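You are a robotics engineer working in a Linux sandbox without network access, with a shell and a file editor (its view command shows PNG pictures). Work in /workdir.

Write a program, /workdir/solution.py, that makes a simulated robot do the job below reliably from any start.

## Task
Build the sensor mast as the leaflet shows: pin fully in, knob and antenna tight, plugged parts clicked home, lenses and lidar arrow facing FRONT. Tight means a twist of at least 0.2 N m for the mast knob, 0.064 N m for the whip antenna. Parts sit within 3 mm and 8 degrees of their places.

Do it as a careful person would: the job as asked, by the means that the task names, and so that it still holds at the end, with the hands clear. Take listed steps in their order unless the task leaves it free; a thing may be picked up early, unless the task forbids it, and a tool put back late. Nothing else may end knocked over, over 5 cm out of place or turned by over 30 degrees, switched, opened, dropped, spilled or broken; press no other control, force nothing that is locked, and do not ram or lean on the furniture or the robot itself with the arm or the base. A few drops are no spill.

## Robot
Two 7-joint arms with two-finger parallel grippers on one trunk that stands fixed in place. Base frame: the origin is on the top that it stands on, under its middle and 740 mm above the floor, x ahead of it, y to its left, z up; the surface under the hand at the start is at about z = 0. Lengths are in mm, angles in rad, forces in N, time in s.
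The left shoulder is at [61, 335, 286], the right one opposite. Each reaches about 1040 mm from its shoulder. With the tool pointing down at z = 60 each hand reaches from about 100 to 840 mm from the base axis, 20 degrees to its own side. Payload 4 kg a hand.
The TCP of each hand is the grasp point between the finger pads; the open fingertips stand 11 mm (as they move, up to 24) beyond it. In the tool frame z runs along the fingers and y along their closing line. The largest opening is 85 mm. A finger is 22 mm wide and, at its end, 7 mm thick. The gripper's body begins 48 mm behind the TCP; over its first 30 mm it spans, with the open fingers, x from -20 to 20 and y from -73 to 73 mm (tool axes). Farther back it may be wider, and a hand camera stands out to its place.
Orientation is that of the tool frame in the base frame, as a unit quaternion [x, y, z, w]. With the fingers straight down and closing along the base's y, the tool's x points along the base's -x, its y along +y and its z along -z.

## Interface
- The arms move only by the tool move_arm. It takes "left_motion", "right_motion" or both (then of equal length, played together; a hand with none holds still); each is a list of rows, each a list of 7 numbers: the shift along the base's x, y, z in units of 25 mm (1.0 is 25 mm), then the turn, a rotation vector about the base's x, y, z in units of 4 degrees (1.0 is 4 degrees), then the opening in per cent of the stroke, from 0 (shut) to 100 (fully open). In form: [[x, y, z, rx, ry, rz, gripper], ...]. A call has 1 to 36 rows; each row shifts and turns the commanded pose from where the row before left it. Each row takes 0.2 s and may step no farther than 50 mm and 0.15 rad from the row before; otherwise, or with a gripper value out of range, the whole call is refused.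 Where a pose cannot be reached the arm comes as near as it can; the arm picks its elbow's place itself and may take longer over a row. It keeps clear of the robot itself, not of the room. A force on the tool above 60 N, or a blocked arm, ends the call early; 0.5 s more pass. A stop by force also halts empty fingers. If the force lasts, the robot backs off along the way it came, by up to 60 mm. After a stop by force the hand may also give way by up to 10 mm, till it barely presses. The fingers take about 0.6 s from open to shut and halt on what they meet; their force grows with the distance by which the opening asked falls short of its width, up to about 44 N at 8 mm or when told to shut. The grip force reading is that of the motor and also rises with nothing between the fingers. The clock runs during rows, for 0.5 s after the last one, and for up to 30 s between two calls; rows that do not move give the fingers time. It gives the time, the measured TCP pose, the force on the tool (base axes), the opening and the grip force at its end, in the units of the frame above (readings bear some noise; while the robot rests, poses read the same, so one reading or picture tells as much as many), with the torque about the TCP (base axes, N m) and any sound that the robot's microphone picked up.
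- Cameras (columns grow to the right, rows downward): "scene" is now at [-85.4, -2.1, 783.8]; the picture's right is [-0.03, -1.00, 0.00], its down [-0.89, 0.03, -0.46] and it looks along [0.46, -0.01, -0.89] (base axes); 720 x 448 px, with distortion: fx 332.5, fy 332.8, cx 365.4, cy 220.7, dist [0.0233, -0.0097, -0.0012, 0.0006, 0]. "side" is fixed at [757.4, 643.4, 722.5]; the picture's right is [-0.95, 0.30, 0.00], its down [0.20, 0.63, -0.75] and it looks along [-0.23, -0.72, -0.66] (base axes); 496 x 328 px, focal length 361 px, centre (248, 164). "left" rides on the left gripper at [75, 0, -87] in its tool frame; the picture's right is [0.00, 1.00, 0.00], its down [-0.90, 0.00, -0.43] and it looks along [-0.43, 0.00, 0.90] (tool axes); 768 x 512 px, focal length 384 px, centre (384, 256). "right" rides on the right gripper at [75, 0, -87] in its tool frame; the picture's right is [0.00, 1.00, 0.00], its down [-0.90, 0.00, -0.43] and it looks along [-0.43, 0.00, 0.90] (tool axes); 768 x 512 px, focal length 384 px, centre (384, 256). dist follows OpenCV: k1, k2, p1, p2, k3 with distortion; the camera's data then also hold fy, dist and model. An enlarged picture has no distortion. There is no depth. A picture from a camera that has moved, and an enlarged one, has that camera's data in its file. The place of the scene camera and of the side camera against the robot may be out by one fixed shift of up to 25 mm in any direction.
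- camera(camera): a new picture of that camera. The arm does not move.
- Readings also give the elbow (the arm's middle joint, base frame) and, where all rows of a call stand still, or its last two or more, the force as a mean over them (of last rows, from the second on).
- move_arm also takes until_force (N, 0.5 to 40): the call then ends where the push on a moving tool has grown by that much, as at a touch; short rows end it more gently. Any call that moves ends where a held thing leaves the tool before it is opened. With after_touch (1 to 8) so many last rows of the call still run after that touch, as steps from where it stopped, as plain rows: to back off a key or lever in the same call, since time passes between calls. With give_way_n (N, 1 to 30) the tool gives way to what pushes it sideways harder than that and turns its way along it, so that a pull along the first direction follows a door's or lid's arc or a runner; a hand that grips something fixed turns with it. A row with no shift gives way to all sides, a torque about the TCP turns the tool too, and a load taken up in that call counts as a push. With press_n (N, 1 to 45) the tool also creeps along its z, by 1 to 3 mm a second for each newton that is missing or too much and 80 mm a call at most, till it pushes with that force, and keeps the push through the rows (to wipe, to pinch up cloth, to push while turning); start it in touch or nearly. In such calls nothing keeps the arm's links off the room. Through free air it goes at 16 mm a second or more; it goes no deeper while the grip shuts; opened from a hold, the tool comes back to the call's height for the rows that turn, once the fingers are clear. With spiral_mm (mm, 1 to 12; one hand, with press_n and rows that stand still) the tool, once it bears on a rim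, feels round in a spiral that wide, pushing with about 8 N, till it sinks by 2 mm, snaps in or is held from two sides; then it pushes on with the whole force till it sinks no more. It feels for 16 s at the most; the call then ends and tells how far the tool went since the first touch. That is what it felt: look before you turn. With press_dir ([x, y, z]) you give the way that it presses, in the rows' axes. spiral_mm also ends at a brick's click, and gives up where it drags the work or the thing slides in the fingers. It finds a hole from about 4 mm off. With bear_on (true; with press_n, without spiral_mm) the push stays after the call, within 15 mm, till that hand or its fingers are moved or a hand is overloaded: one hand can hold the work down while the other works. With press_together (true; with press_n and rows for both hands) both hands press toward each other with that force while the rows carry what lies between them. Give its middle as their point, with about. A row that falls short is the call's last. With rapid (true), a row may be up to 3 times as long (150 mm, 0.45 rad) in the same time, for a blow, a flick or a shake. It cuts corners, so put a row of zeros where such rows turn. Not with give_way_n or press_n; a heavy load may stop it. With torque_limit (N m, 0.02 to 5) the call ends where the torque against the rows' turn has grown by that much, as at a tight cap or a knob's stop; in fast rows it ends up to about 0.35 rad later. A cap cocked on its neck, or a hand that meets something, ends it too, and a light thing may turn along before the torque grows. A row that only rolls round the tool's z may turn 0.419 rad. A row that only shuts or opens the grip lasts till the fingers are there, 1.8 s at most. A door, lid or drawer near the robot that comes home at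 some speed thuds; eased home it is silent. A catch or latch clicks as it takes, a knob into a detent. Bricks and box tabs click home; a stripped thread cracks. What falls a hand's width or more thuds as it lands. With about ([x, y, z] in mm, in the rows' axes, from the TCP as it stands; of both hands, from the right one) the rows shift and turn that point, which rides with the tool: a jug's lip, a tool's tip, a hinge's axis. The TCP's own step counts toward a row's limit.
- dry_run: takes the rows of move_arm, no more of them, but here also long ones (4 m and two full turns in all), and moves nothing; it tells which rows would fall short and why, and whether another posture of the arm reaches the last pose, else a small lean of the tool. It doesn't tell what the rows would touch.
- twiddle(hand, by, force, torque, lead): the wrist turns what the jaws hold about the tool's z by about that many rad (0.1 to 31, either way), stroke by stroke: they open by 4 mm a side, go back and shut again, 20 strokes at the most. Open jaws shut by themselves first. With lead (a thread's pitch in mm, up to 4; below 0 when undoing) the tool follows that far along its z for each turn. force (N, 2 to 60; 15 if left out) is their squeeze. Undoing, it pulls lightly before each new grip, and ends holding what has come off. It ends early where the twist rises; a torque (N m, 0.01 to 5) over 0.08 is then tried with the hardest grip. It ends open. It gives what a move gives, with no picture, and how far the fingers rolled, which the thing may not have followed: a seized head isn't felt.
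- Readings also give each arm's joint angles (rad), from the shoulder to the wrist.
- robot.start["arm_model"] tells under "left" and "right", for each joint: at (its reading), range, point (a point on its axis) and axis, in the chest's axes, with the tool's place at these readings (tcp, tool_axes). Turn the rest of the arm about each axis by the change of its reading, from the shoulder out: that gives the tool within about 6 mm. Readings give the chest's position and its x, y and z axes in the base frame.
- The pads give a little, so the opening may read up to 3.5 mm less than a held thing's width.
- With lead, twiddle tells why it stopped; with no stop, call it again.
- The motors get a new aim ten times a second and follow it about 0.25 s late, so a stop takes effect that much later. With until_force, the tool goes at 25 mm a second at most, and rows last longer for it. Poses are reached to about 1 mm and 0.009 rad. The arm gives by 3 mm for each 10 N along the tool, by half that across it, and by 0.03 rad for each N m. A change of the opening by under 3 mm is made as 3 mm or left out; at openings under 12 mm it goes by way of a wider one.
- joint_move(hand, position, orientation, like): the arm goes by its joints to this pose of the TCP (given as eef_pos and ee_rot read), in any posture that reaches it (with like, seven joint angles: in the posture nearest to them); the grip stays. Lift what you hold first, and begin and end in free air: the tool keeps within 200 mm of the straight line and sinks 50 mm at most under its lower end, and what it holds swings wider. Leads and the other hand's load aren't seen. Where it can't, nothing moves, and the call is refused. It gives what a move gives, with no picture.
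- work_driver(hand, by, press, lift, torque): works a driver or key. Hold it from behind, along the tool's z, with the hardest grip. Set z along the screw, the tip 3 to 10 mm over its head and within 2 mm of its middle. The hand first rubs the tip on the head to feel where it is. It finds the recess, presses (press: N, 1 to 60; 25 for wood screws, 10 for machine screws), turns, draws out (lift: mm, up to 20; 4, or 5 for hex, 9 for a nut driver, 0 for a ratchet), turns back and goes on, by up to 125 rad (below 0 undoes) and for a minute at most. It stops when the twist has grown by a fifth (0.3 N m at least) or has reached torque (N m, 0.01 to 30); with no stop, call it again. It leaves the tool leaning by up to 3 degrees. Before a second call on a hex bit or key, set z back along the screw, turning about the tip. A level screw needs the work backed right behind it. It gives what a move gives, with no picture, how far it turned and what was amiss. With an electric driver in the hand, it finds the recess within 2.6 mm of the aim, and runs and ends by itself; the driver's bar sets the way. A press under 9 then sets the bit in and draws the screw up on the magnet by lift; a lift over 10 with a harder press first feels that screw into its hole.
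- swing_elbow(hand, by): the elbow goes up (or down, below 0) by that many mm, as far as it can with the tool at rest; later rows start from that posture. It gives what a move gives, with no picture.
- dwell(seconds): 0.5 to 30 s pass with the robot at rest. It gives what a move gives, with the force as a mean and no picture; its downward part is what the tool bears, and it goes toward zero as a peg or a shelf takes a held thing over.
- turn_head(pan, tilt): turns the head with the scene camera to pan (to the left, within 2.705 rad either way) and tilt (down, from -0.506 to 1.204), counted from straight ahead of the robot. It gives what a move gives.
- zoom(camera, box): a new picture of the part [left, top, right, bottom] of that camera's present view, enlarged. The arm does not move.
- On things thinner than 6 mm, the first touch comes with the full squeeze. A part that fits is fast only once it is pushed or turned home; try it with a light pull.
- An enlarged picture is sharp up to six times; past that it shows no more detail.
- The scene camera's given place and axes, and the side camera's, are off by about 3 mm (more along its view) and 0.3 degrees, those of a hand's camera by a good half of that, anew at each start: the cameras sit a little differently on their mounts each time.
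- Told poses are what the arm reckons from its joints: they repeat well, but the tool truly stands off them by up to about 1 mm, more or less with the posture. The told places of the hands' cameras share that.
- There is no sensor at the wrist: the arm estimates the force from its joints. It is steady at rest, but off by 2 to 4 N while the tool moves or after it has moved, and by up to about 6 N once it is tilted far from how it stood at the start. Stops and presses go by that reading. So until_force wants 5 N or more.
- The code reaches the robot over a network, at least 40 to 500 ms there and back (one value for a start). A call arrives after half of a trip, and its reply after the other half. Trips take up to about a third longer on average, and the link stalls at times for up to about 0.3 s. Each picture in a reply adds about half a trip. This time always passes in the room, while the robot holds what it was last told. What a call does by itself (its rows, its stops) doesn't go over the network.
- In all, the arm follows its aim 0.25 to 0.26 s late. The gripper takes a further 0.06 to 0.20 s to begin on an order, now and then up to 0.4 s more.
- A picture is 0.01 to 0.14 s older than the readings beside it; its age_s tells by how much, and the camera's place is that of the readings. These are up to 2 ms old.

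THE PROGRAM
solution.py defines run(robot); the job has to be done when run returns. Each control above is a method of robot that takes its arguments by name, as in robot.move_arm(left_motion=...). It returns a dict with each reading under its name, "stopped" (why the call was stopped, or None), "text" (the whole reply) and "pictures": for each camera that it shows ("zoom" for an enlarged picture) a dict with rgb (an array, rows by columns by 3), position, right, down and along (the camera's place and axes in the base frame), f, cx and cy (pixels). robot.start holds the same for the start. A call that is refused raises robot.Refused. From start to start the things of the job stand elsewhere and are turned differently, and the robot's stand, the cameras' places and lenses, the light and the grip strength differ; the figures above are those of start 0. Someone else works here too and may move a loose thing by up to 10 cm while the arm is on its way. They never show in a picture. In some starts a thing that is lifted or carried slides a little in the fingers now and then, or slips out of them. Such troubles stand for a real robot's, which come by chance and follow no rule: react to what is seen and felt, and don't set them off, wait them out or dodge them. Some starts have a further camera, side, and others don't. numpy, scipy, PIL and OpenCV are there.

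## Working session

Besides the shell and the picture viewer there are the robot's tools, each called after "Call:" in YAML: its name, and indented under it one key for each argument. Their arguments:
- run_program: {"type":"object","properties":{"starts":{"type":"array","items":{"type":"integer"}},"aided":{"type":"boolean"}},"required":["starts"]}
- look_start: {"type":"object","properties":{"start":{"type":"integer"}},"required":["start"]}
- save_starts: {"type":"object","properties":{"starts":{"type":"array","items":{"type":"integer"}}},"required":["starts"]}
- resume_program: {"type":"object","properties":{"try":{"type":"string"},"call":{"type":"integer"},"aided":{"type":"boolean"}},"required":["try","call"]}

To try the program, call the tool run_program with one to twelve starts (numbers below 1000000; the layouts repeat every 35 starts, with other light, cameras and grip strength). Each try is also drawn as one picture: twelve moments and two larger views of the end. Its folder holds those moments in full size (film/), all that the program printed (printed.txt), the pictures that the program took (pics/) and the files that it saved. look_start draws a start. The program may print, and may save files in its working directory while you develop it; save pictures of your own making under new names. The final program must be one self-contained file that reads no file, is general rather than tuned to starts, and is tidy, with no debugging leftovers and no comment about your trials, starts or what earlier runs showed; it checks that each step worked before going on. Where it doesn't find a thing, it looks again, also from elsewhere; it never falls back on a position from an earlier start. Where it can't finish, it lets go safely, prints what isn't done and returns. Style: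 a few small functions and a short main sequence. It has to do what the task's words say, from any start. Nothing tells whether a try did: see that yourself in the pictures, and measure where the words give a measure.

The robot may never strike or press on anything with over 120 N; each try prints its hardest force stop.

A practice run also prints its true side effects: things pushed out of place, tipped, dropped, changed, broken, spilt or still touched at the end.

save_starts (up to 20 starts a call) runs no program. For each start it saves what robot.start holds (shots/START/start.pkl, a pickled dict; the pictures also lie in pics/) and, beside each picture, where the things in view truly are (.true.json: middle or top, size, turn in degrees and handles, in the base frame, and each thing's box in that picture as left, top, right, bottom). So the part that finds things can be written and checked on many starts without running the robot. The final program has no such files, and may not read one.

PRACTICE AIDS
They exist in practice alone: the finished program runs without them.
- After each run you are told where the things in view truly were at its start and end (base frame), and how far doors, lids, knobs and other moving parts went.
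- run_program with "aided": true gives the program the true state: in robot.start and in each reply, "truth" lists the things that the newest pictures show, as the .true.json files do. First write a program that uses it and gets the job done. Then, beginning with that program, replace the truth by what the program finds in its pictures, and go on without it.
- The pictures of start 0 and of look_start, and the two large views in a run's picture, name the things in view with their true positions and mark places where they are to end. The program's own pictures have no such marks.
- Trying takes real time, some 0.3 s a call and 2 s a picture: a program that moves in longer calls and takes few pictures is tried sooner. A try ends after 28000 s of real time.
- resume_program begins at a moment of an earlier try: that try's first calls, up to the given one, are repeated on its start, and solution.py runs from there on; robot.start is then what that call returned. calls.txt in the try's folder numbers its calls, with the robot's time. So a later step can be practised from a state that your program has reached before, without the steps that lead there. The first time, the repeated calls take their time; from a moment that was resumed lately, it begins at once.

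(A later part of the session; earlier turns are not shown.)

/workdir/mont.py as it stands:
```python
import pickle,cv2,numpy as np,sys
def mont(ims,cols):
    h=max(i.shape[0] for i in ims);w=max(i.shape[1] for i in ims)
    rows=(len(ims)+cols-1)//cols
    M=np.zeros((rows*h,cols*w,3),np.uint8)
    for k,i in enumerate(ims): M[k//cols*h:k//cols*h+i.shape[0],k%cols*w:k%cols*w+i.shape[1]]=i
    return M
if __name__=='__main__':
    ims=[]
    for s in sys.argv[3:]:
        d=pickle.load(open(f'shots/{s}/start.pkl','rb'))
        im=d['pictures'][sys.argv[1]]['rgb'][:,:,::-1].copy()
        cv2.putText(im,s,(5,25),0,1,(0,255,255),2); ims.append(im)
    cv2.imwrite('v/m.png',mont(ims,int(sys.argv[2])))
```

View /workdir/v/m.png

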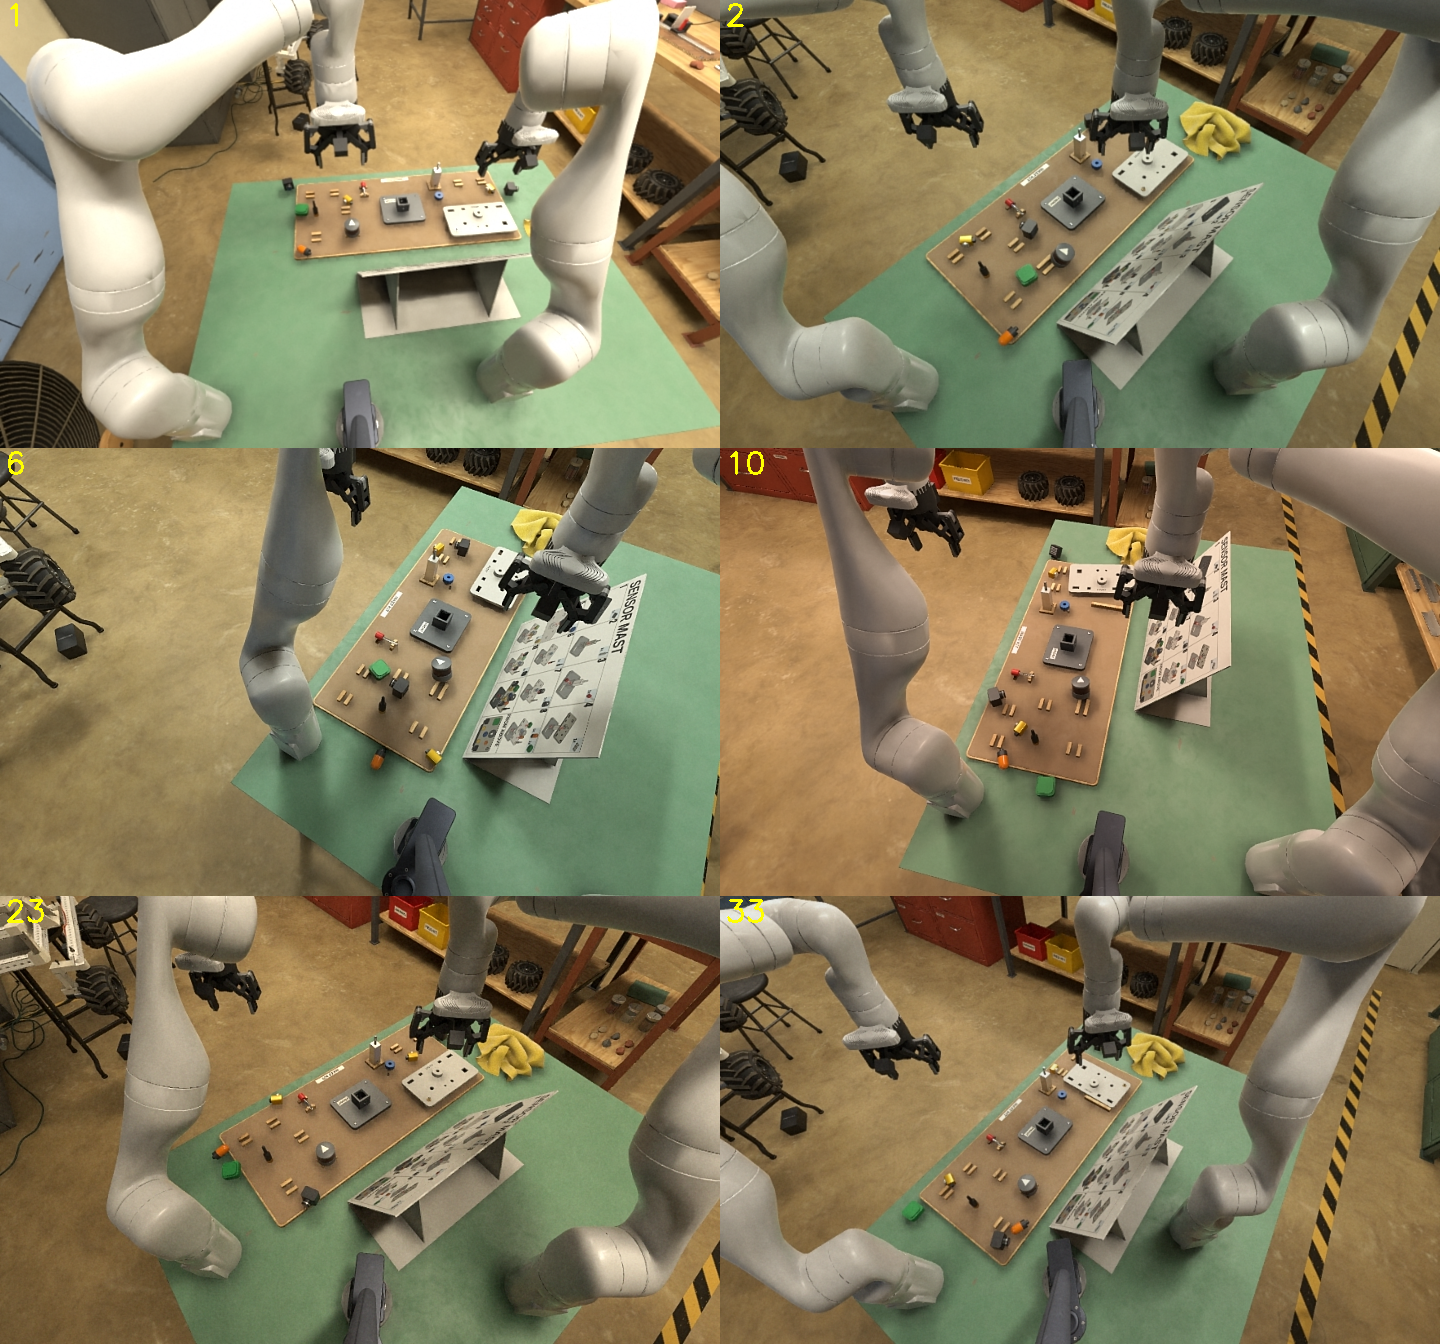

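```bash
cd /workdir; cat > base.py <<'E'
import numpy as np, cv2, pickle, time
from scipy.spatial.transform import Rotation as Rot
class Rig:
    def __init__(s,robot):
        s.r=robot; s.last=robot.start; s.grip={'left':100,'right':100}
    def pose(s,h):
        return np.array(s.last[h+'_eef_pos'],float), Rot.from_quat(s.last[h+'_ee_rot']).as_matrix()
    def call(s,name,**k):
        o=getattr(s.r,name)(**k)
        if 'left_eef_pos' in o: s.last=o
        return o
    def move(s,h,p,R=None,grip=None,step=40,astep=0.14,hold=0,**k):
        p0,R0=s.pose(h)
        if R is None: R=R0
        if grip is not None: s.grip[h]=grip
        d=np.array(p,float)-p0; w=Rot.from_matrix(R@R0.T).as_rotvec()
        n=int(max(1,np.ceil(np.linalg.norm(d)/step),np.ceil(np.linalg.norm(w)/astep)))
        rows=[[*(d/n/25),*(np.degrees(w)/n/4),s.grip[h]]]*n+[[0]*6+[s.grip[h]]]*hold
        rows=[[float(v) for v in r] for r in rows]
        for i in range(0,len(rows),36):
            o=s.call('move_arm',**{h+'_motion':rows[i:i+36]},**k)
            if o['stopped']: break
        return o
def down(yaw):
    return Rot.from_euler('z',yaw).as_matrix()@np.diag([-1.,1,-1])
CAMP=np.array([75,0,-87.]); CAMA=np.array([-0.4295,0,0.903])
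E
cat base.py > solution.py; cat >> solution.py <<'E'
def run(robot):
    g=Rig(robot)
    print(robot.start['text'])
    print([a for a in dir(robot) if not a.startswith('_')])
    # leaflet at 421,-89 facing +y
    R=Rot.from_euler('x',-0.5).as_matrix()@down(-np.pi/2)
    c=np.array([421,-70,140.]); a=R@CAMA
    p=c-a*270-R@CAMP
    print(p,a)
    o=g.move('left',p,R)
    print(o['text']); print(o.keys(), o['pictures'].keys())
    o=robot.camera(camera='left'); print(o['text'], o.keys())
    for y in range(2):
        for x in range(2):
            o=robot.zoom(camera='left',box=[60+x*324,30+y*226,60+x*324+324,30+y*226+226])
    print(o['text'],{k:(v if k!='rgb' else v.shape) for k,v in o['pictures']['zoom'].items()})
    print(o.get('truth'))
E
```

```text
(no output)
```

Call:
run_program:
  starts: [6]
  aided: true

```text
start 6: the program ran to its end; ended at 4 s after 6 calls; force stops 0; side effects: none; picture: runs/003_start6/film.png
truly, at the start (base frame, mm): square mast middle [635.0, 295.0, 66.0], turned 180.0 degrees; lock pin middle [380.0, 291.0, 28.0], turned 180.0 degrees; sensor deck middle [738.0, 117.0, 30.0], turned -180.0 degrees; mast lidar middle [367.0, 131.0, 36.0], turned 155.0 degrees; mast knob middle [650.0, 246.0, 23.0], turned -15.0 degrees; whip antenna middle [210.0, 205.0, 47.0], turned -180.0 degrees; mast camera middle [779.0, 265.0, 32.0], turned -170.0 degrees; mast camera middle [273.0, 199.0, 32.0], turned 177.0 degrees; head lamp middle [747.0, 328.0, 22.0], turned 84.0 degrees; head lamp middle [173.0, 56.0, 22.0], turned -21.0 degrees; position receiver middle [294.0, 261.0, 24.0], turned -21.0 degrees; status beacon middle [107.0, 154.0, 11.0], turned -175.0 degrees; mast leaflet middle [421.0,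 -89.0, 133.0], turned -178.0 degrees; mast foot middle [500.0, 195.0, 36.0], turned 180.0 degrees; mast kit board middle [500.0, 200.0, 15.0], turned 180.0 degrees
truly, at the end (base frame, mm): square mast middle [635.0, 295.0, 66.0], turned 180.0 degrees; lock pin middle [380.0, 291.0, 28.0], turned 180.0 degrees; sensor deck middle [738.0, 117.0, 30.0], turned -180.0 degrees; mast lidar middle [367.0, 131.0, 36.0], turned 155.0 degrees; mast knob middle [650.0, 246.0, 23.0], turned -15.0 degrees; whip antenna middle [210.0, 205.0, 47.0], turned -180.0 degrees; mast camera middle [779.0, 265.0, 32.0], turned -170.0 degrees; mast camera middle [273.0, 199.0, 32.0], turned 177.0 degrees; head lamp middle [747.0, 328.0, 22.0], turned 84.0 degrees; head lamp middle [173.0, 56.0, 22.0], turned -21.0 degrees; position receiver middle [294.0, 261.0, 24.0], turned -21.0 degrees; status beacon middle [107.0, 154.0, 11.0], turned -175.0 degrees; mast leaflet middle [421.0, -89.0, 133.0], turned -178.0 degrees; mast foot middle [500.0, 195.0, 36.0], turned 180.0 degrees; mast kit board middle [500.0, 200.0, 15.0], turned 180.0 degrees
pan, tilt', 'truth', 'pictures']) dict_keys([])
taken dict_keys(['stopped', 'text', 'taken', 'truth', 'pictures'])
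2.27 times; it has an f, cx and cy of its own {'position': array([423.8, 152.1, 296.8]), 'right': array([ 0.9999, -0.0089, -0.0031]), 'down': array([-0.0026, -0.5733,  0.8194]), 'along': array([-0.009 , -0.8193, -0.5733]), 'f': 869.7, 'cx': 17.0, 'cy': 0.0, 'age_s': 0.031, 'rgb': (512, 768, 3)}
[{'name': 'square mast', 'centre': [635.0, 295.0, 66.0], 'size': [25.0, 25.0, 110.0], 'yaw': 180.0, 'tilt': 0, 'foot_top_z': [11.0, 121.0]}, {'name': 'lock pin', 'centre': [380.0, 291.0, 28.0], 'size': [17.0, 17.0, 63.0], 'yaw': 180.0, 'tilt': 90, 'foot_top_z': [19.0, 36.0]}, {'name': 'sensor deck', 'centre': [738.0, 117.0, 30.0], 'size': [212.0, 120.0, 30.0], 'yaw': -180.0, 'tilt': 0, 'foot_top_z': [15.0, 45.0]}, {'name': 'mast lidar', 'centre': [367.0, 131.0, 36.0], 'size': [48.0, 48.0, 50.0], 'yaw': 155.0, 'tilt': 22, 'foot_top_z': [3.0, 68.0]}, {'name': 'mast knob', 'centre': [650.0, 246.0, 23.0], 'size': [29.0, 29.0, 24.0], 'yaw': -15.0, 'tilt': 0, 'foot_top_z': [11.0, 35.0]}, {'name': 'whip antenna', 'centre': [210.0, 205.0, 47.0], 'size': [17.0, 17.0, 72.0], 'yaw': -180.0, 'tilt': 0, 'foot_top_z': [11.0, 83.0]}, {'name': 'mast camera', 'centre': [779.0, 265.0, 32.0], 'size': [36.0, 39.0, 42.0], 'yaw': -170.0, 'tilt': 0, 'foot_top_z': [11.0, 53.0]}, {'name': 'mast camera', 'centre': [273.0, 199.0, 32.0], 'size': [36.0, 39.0, 42.0], 'yaw': 177.0, 'tilt': 0, 'foot_top_z': [11.0, 53.0]}, {'name': 'head lamp', 'centre': [747.0, 328.0, 22.0], 'size': [22.0, 25.0, 36.0], 'yaw': 84.0, 'tilt': 90, 'foot_top_z': [11.0, 33.0]}, {'name': 'head lamp', 'centre': [173.0, 56.0, 22.0], 'size': [22.0, 25.0, 36.0], 'yaw': -21.0, 'tilt': 90, 'foot_top_z': [11.0, 33.0]}, {'name': 'position receiver', 'centre': [294.0, 261.0, 24.0], 'size': [42.0, 42.0, 26.0], 'yaw': -21.0, 'tilt': 5, 'foot_top_z':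 [9.0, 40.0]}, {'name': 'status beacon', 'centre': [107.0, 154.0, 11.0], 'size': [23.0, 23.0, 48.0], 'yaw': -175.0, 'tilt': 91, 'foot_top_z': [-1.0, 24.0]}, {'name': 'mast leaflet', 'centre': [421.0, -89.0, 133.0], 'size': [420.0, 193.0, 265.0], 'yaw': -178.0, 'tilt': 0, 'foot_top_z': [0.0, 265.0]}, {'name': 'mast foot', 'centre': [500.0, 195.0, 36.0], 'size': [140.0, 120.0, 50.0], 'yaw': 180.0, 'tilt': 0, 'foot_top_z': [11.0, 61.0]}, {'name': 'mast kit board', 'centre': [500.0, 200.0, 15.0], 'size': [720.0, 320.0, 29.0], 'yaw': 180.0, 'tilt': 0, 'foot_top_z': [0.0, 29.0]}]
```

```bash
cd /workdir; ls runs runs/003_start6 runs/003_start6/pics; cat runs/003_start6/calls.txt | cut -c1-200; head -c 2500 runs/003_start6/printed.txt; python3 -c "
import cv2,glob
from mont import mont
f=sorted(glob.glob('runs/003_start6/pics/*zoom*.png'))
ims=[cv2.imread(x) for x in f]
cv2.imwrite('v/m.png',mont(ims,2)[::-1,::-1])
"
```

```text
runs:
003_start6

runs/003_start6:
calls.txt
film
film.png
pics
printed.txt
solution.py

runs/003_start6/pics:
000_left.json
000_left.png
000_right.json
000_right.png
000_scene.json
000_scene.png
000_side.json
000_side.png
002_left.json
002_left.png
003_zoom.json
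003_zoom.png
004_zoom.json
004_zoom.png
005_zoom.json
005_zoom.png
006_zoom.json
006_zoom.png
1 3.0 s move_arm
2 3.1 s camera
3 3.4 s zoom
4 3.5 s zoom
5 3.8 s zoom
6 4.0 s zoom
time: 0.0
left_eef_pos: [430.9, 455.9, 304.3]
left_ee_rot: [0.001, 1.0, 0.001, 0.001]
left_ft_force: [0.0, 0.0, 0.0]
left_ft_torque: [0.0, 0.0, 0.0]
left_grip_width: 85.3
left_finger_force: 0.0
left_joint angles: [0.59, 0.389, 1.302, 1.658, -0.38, 1.388, -2.377]
left_elbow: [203.1, 247.1, 672.9]
right_eef_pos: [375.3, 18.9, 314.5]
right_ee_rot: [-0.001, 1.0, 0.0, 0.0]
right_ft_force: [0.0, 0.0, 0.0]
right_ft_torque: [0.0, 0.0, 0.0]
right_grip_width: 85.3
right_finger_force: 0.1
right_joint angles: [0.874, 0.389, 0.063, 1.344, -0.024, 1.408, 2.332]
right_elbow: [167.0, -211.1, 675.0]
chest position: [0.0, -0.0, 285.8]
chest axes: [[1.0, 0.0, 0.0], [0.0, 1.0, 0.0], [0.0, 0.0, 1.0]]
head pan, tilt: [0.56, 1.052]
['Refused', 'start']
[421.          41.12888836 257.97405434] [ 9.53681578e-17 -8.09842972e-01 -5.86543785e-01]
time: 3.0
left_eef_pos: [423.4, 44.6, 258.4]
left_ee_rot: [0.687, 0.681, -0.181, 0.177]
left_ft_force: [-1.1, 11.8, 3.8]
left_ft_torque: [-0.36, -0.23, -0.2]
left_grip_width: 85.3
left_finger_force: 0.5
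left_joint angles: [0.906, 0.332, 0.735, 1.841, -0.833, 1.105, -1.358]
left_elbow: [152.8, 223.0, 681.9]
right_eef_pos: [375.6, 13.1, 312.9]
right_ee_rot: [0.002, 1.0, -0.004, -0.001]
right_ft_force: [-3.1, -9.3, -1.7]
right_ft_torque: [-0.18, -0.12, 0.02]
right_grip_width: 84.4
right_finger_force: 0.1
right_joint angles: [0.869, 0.384, 0.066, 1.358, -0.021, 1.407, 2.334]
right_elbow: [166.2, -212.9, 676.0]
left joints allow a turn about the tool's z of: [4.712, -1.92]
chest position: [0.0, -0.0, 285.8]
chest axes: [[1.0, 0.0, 0.0], [0.0, 1.0, 0.0], [0.0, 0.0, 1.0]]
head pan, tilt: [0.56, 1.052]
dict_keys(['stopped', 'text', 'time', 'left_eef_pos', 'left_ee_rot', 'left_ft_force', 'left_ft_torque', 'left_grip_width', 'left_finger_force', 'left_joint angles', 'left_elbow', 'right_eef_pos', 'right_ee_rot', 'right_ft_force', 'right_ft_torque', 'right_grip_width', 'right_finger_force', 'right_joint angles', 'right_elbow', "left joints allow a turn about the tool's z of", 'chest position', 'chest axes', 'head pan, tilt', 'truth', 'pictures']) dict_keys([])
taken dict_keys(['stopped', 'text', 'taken', 'truth', 'pictures'])
2.27 times; it has an f, cx and cy of its own {'position': array([423.8, 152.1, 296.8]), 'right': array([ 0.9999, -0.0089, -0.0031]), 'down': array([-0.0026, -0.5733,  0.8194]), 'along': array([-0.009 , -0.8193, -0.5733]), 'f': 869.7, 'cx': 17.0, 'cy': 0.0, 'age_s': 0.031, 'rgb': (512, 768, 3)}
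[{'name': 'square mast', 'centre': [
```

View /workdir/v/m.png

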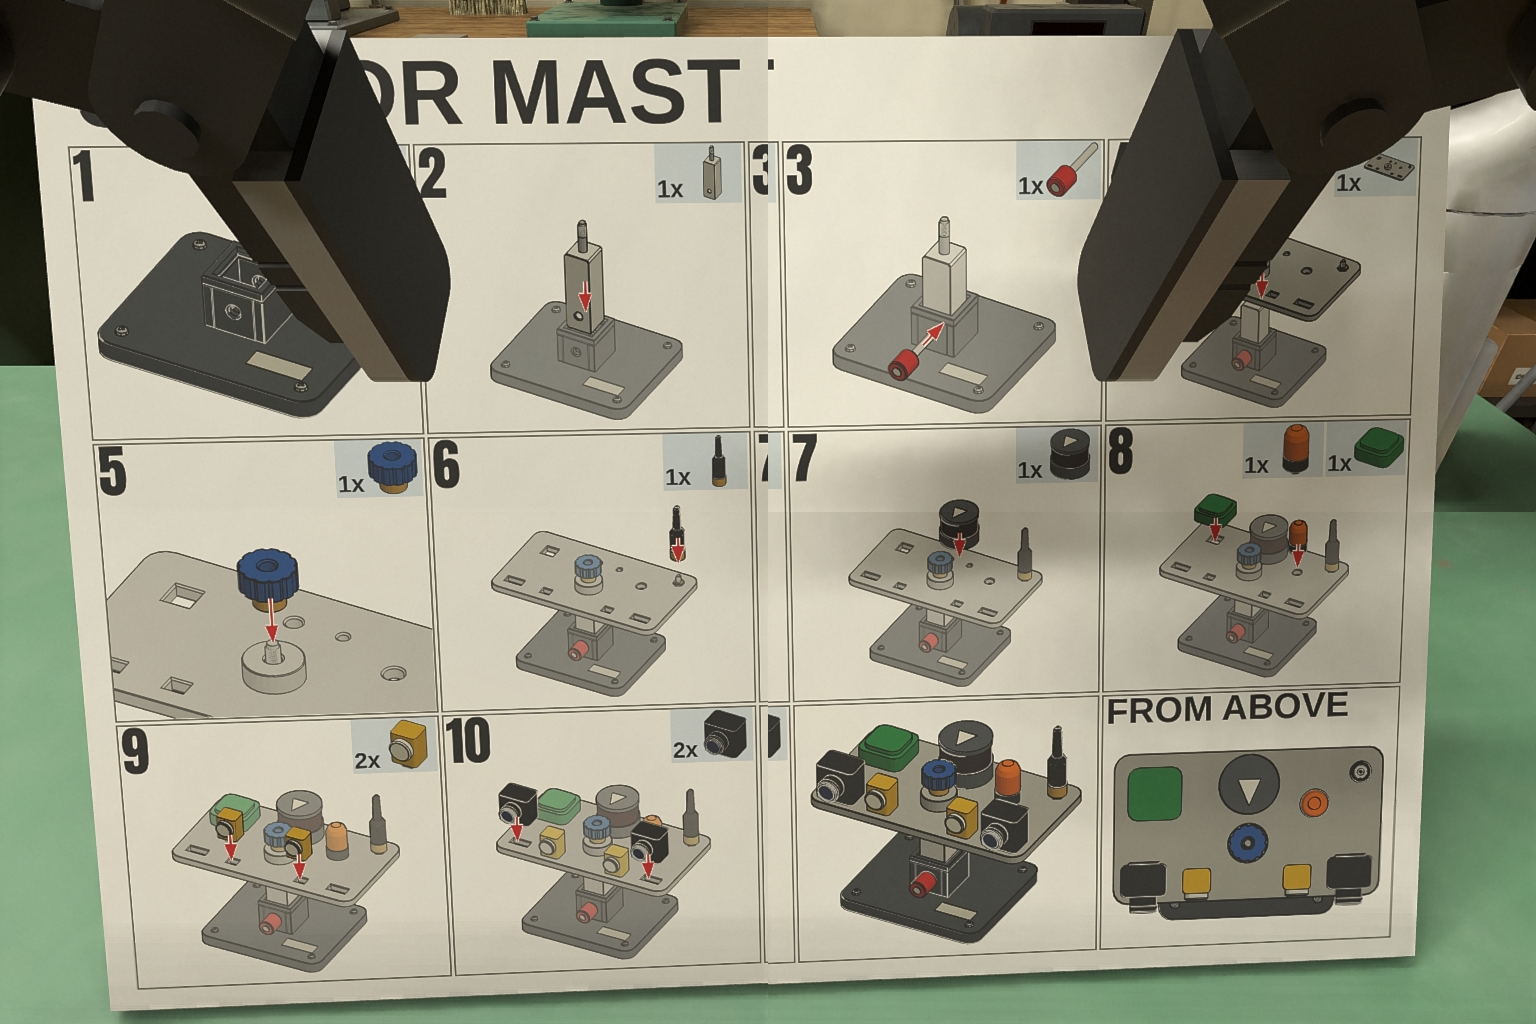

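```bash
cd /workdir
cat base.py > solution.py; cat >> solution.py <<'E'
def proj(c,P):
    d=np.array(P)-c['position']; z=d@c['along']
    return c['cx']+c['f']*(d@c['right'])/z, c['cy']+c['f']*(d@c['down'])/z, z
def shot(g,h,c,yaw,tilt,dist,size):
    R=Rot.from_euler('z',yaw).as_matrix()@Rot.from_euler('y',-tilt).as_matrix()@down(0)
    v=np.array([-0.26,0,0.966])
    p=np.array(c)-R@v*dist-R@CAMP
    o=g.move(h,p,R)
    p,R=g.pose(h)
    cam=dict(position=p+R@CAMP,along=R@CAMA,right=R[:,1],down=np.cross(R@CAMA,R[:,1]),f=384,cx=384,cy=256)
    u,v,z=proj(cam,c); r=size/2/z*384
    o=g.r.zoom(camera=h,box=[u-1.5*r,v-r,u+1.5*r,v+r])
    return o['pictures']['zoom']
def run(robot):
    g=Rig(robot); out=[]
    T=robot.start['truth']
    g.move('right',[450,-560,330])
    for h in ('left','right'):
        for i,t in enumerate(T):
            if t['name'] in('duster','mast leaflet','mast kit board'): continue
            if (t['centre'][1]>-120)!=(h=='left'): continue
            size=max(t['size'])*1.25+18
            for yaw,tilt in ((0,-0.26),(1.4,0.6),(-1.4,0.6)):
                pic=shot(g,h,t['centre'],yaw,tilt,270,size)
                out.append((t,h,g.pose(h),pic)); print(t['name'],g.last['stopped'],g.last[h+'_joint angles'])
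            g.move(h,g.pose(h)[0]+[0,0,50],down(0))
        if h=='left': g.move('left',[450,500,330],down(0))
    pickle.dump(out,open('views.pkl','wb'))
E
```

```text
(no output)
```

Call:
run_program:
  starts: [0]
  aided: true

```text
start 0: the program crashed; ended at 141 s after 67 calls; force stops 0; side effects: none; picture: runs/004_start0/film.png
truly, at the start (base frame, mm): square mast middle [595.0, -235.0, 66.0], turned 90.0 degrees; lock pin middle [591.0, 20.0, 28.0], turned 90.0 degrees; sensor deck middle [417.0, -338.0, 30.0], turned 90.0 degrees; mast lidar middle [430.0, 44.0, 36.0], turned 172.0 degrees; mast knob middle [530.0, -235.0, 23.0], turned 90.0 degrees; whip antenna middle [505.0, 190.0, 47.0], turned 90.0 degrees; mast camera middle [626.0, -447.0, 26.0], turned 37.0 degrees; mast camera middle [427.0, 300.0, 20.0], turned 12.0 degrees; head lamp middle [639.0, -376.0, 22.0], turned -129.0 degrees; head lamp middle [595.0, 274.0, 14.0], turned 79.0 degrees; position receiver middle [557.0, 133.0, 24.0], turned 74.0 degrees; status beacon middle [629.0, 159.0, 22.0], turned 144.0 degrees; mast foot middle [495.0, -100.0, 36.0], turned 90.0 degrees; mast kit board middle [500.0, -100.0, 15.0], turned 90.0 degrees; mast leaflet middle [194.0, -12.0, 133.0], turned 100.0 degrees; duster middle [356.0, -589.0, 17.0], its own corners [[328.0, -622.0, 1.0], [293.0, -499.0, 4.0], [322.0, -499.0, 1.0], [461.0, -633.0, 2.0]], 33% lying open
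truly, at the end (base frame, mm): square mast middle [595.0, -235.0, 66.0], turned 90.0 degrees; lock pin middle [591.0, 20.0, 28.0], turned 90.0 degrees; sensor deck middle [417.0, -338.0, 30.0], turned 90.0 degrees; mast lidar middle [430.0, 44.0, 36.0], turned 172.0 degrees; mast knob middle [530.0, -235.0, 23.0], turned 90.0 degrees; whip antenna middle [505.0, 190.0, 47.0], turned 90.0 degrees; mast camera middle [626.0, -447.0, 26.0], turned 37.0 degrees; mast camera middle [427.0, 300.0, 20.0], turned 12.0 degrees; head lamp middle [639.0, -376.0, 22.0], turned -129.0 degrees; head lamp middle [595.0, 274.0, 14.0], turned 79.0 degrees; position receiver middle [557.0, 133.0, 24.0], turned 74.0 degrees; status beacon middle [629.0, 159.0, 22.0], turned 144.0 degrees; mast foot middle [495.0, -100.0, 36.0], turned 90.0 degrees; mast kit board middle [500.0, -100.0, 15.0], turned 90.0 degrees; duster middle [356.0, -589.0, 17.0], its own corners [[328.0, -622.0, 1.0], [293.0, -499.0, 4.0], [322.0, -499.0, 1.0], [461.0, -633.0, 2.0]], 33% lying open; mast leaflet middle [194.0, -12.0, 133.0], turned 100.0 degrees
422, 1.222, -0.405, 0.127, 0.274, 2.004, 2.632]
lock pin None [0.815, 1.312, -0.017, 0.063, 0.447, 2.0, 1.318]
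lock pin None [-0.504, 1.445, -1.862, 1.714, 1.435, 1.253, 3.06]
mast lidar None [0.021, 1.194, -1.571, 1.147, 0.972, 1.815, 1.894]
mast lidar None [0.782, 1.044, -0.723, 0.916, 0.857, 1.915, 0.41]
mast lidar None [-0.728, 1.398, -1.941, 2.135, 1.262, 1.178, 3.065]
whip antenna None [-0.216, 1.101, -1.381, 1.052, 0.874, 1.827, 2.299]
whip antenna None [0.401, 0.915, -0.831, 1.264, 0.951, 1.777, 0.478]
whip antenna None [-0.637, 1.829, -2.555, 1.983, 1.487, 1.974, 3.063]
mast camera None [-0.597, 1.138, -1.583, 1.506, 0.929, 1.759, 2.208]
mast camera None [0.129, 0.785, -0.993, 1.803, 0.948, 1.587, 0.239]
mast camera None [-0.757, 0.571, -1.501, 2.527, 1.634, 0.942, 1.073]
head lamp None [-0.18, 1.211, -1.267, 0.649, 1.0, 1.916, 2.676]
head lamp None [0.23, 0.963, -0.761, 1.232, 1.051, 1.653, 0.675]
head lamp None [-0.967, 1.59, -1.993, 1.869, 1.518, 1.381, 3.06]
position receiver None [0.017, 1.21, -1.342, 0.696, 0.995, 1.909, 2.402]
position receiver None [0.524, 1.089, -0.798, 0.902, 1.049, 1.862, 0.625]
position receiver None [-0.703, 1.648, -2.112, 1.906, 1.517, 1.506, 3.058]
status beacon None [0.192, 1.29, -1.316, 0.138, 1.19, 2.042, 2.777]
status beacon None [0.508, 1.166, -0.726, 0.661, 1.107, 1.871, 0.852]
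status beacon None [-0.71, 1.56, -1.977, 1.744, 1.545, 1.37, 3.056]
mast foot None [0.634, 1.285, -1.328, 0.037, 1.14, 2.039, 2.403]
mast foot None [0.925, 1.306, -1.04, 0.017, 1.278, 2.007, 1.482]
mast foot None [-0.33, 1.363, -1.805, 1.833, 1.401, 1.138, 2.981]
square mast None [-0.033, 1.162, -1.194, 0.442, 0.956, 2.032, 2.716]
square mast None [-0.485, 1.546, -2.323, 1.337, 1.576, 2.047, 3.058]
square mast None [0.291, 0.981, -0.869, 1.052, 1.096, 1.836, 0.724]
Traceback (most recent call last):
  File "solution.py", line 50, in run
    pic=shot(g,h,t['centre'],yaw,tilt,270,size)
  File "solution.py", line 38, in shot
    o=g.r.zoom(camera=h,box=[u-1.5*r,v-r,u+1.5*r,v+r])
Refused: -20.984865753487384 is not a number from 0 to 512
```

```bash
cd /workdir; ls runs/*/ | head -30; cat runs/004*/printed.txt | cut -c1-150
```

```text
runs/003_start6/:
calls.txt
film
film.png
pics
printed.txt
solution.py

runs/004_start0/:
calls.txt
film
film.png
pics
printed.txt
solution.py
lock pin None [0.422, 1.222, -0.405, 0.127, 0.274, 2.004, 2.632]
lock pin None [0.815, 1.312, -0.017, 0.063, 0.447, 2.0, 1.318]
lock pin None [-0.504, 1.445, -1.862, 1.714, 1.435, 1.253, 3.06]
mast lidar None [0.021, 1.194, -1.571, 1.147, 0.972, 1.815, 1.894]
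mast lidar None [0.782, 1.044, -0.723, 0.916, 0.857, 1.915, 0.41]
mast lidar None [-0.728, 1.398, -1.941, 2.135, 1.262, 1.178, 3.065]
whip antenna None [-0.216, 1.101, -1.381, 1.052, 0.874, 1.827, 2.299]
whip antenna None [0.401, 0.915, -0.831, 1.264, 0.951, 1.777, 0.478]
whip antenna None [-0.637, 1.829, -2.555, 1.983, 1.487, 1.974, 3.063]
mast camera None [-0.597, 1.138, -1.583, 1.506, 0.929, 1.759, 2.208]
mast camera None [0.129, 0.785, -0.993, 1.803, 0.948, 1.587, 0.239]
mast camera None [-0.757, 0.571, -1.501, 2.527, 1.634, 0.942, 1.073]
head lamp None [-0.18, 1.211, -1.267, 0.649, 1.0, 1.916, 2.676]
head lamp None [0.23, 0.963, -0.761, 1.232, 1.051, 1.653, 0.675]
head lamp None [-0.967, 1.59, -1.993, 1.869, 1.518, 1.381, 3.06]
position receiver None [0.017, 1.21, -1.342, 0.696, 0.995, 1.909, 2.402]
position receiver None [0.524, 1.089, -0.798, 0.902, 1.049, 1.862, 0.625]
position receiver None [-0.703, 1.648, -2.112, 1.906, 1.517, 1.506, 3.058]
status beacon None [0.192, 1.29, -1.316, 0.138, 1.19, 2.042, 2.777]
status beacon None [0.508, 1.166, -0.726, 0.661, 1.107, 1.871, 0.852]
status beacon None [-0.71, 1.56, -1.977, 1.744, 1.545, 1.37, 3.056]
mast foot None [0.634, 1.285, -1.328, 0.037, 1.14, 2.039, 2.403]
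mast foot None [0.925, 1.306, -1.04, 0.017, 1.278, 2.007, 1.482]
mast foot None [-0.33, 1.363, -1.805, 1.833, 1.401, 1.138, 2.981]
square mast None [-0.033, 1.162, -1.194, 0.442, 0.956, 2.032, 2.716]
square mast None [-0.485, 1.546, -2.323, 1.337, 1.576, 2.047, 3.058]
square mast None [0.291, 0.981, -0.869, 1.052, 1.096, 1.836, 0.724]
Traceback (most recent call last):
  File "solution.py", line 50, in run
    pic=shot(g,h,t['centre'],yaw,tilt,270,size)
  File "solution.py", line 38, in shot
    o=g.r.zoom(camera=h,box=[u-1.5*r,v-r,u+1.5*r,v+r])
Refused: -20.984865753487384 is not a number from 0 to 512
```

```bash
cd /workdir; cat > mz.py <<'E'
import cv2,glob,sys,os
from mont import mont
# mz.py run cols width idx...
run=glob.glob(f'runs/{sys.argv[1]}*')[0]; cols=int(sys.argv[2]); w=int(sys.argv[3])
f=sorted(x for x in glob.glob(run+'/pics/*.png') if not os.path.basename(x).startswith('000'))
idx=eval('list('+sys.argv[4]+')') if len(sys.argv)>4 else range(len(f))
ims=[]
for i in idx:
    im=cv2.imread(f[i]); im=cv2.resize(im,(w,w*im.shape[0]//im.shape[1]),interpolation=cv2.INTER_AREA)
    cv2.putText(im,f'{i}:'+os.path.basename(f[i])[:3],(3,16),0,0.55,(0,255,255),1); ims.append(im)
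cv2.imwrite('v/m.png',mont(ims,cols))
E
python3 mz.py 004 3 512 'range(0,12)'; cp v/m.png v/m1.png;  python3 mz.py 004 3 512 'range(12,27)'
```

```text
(no output)
```

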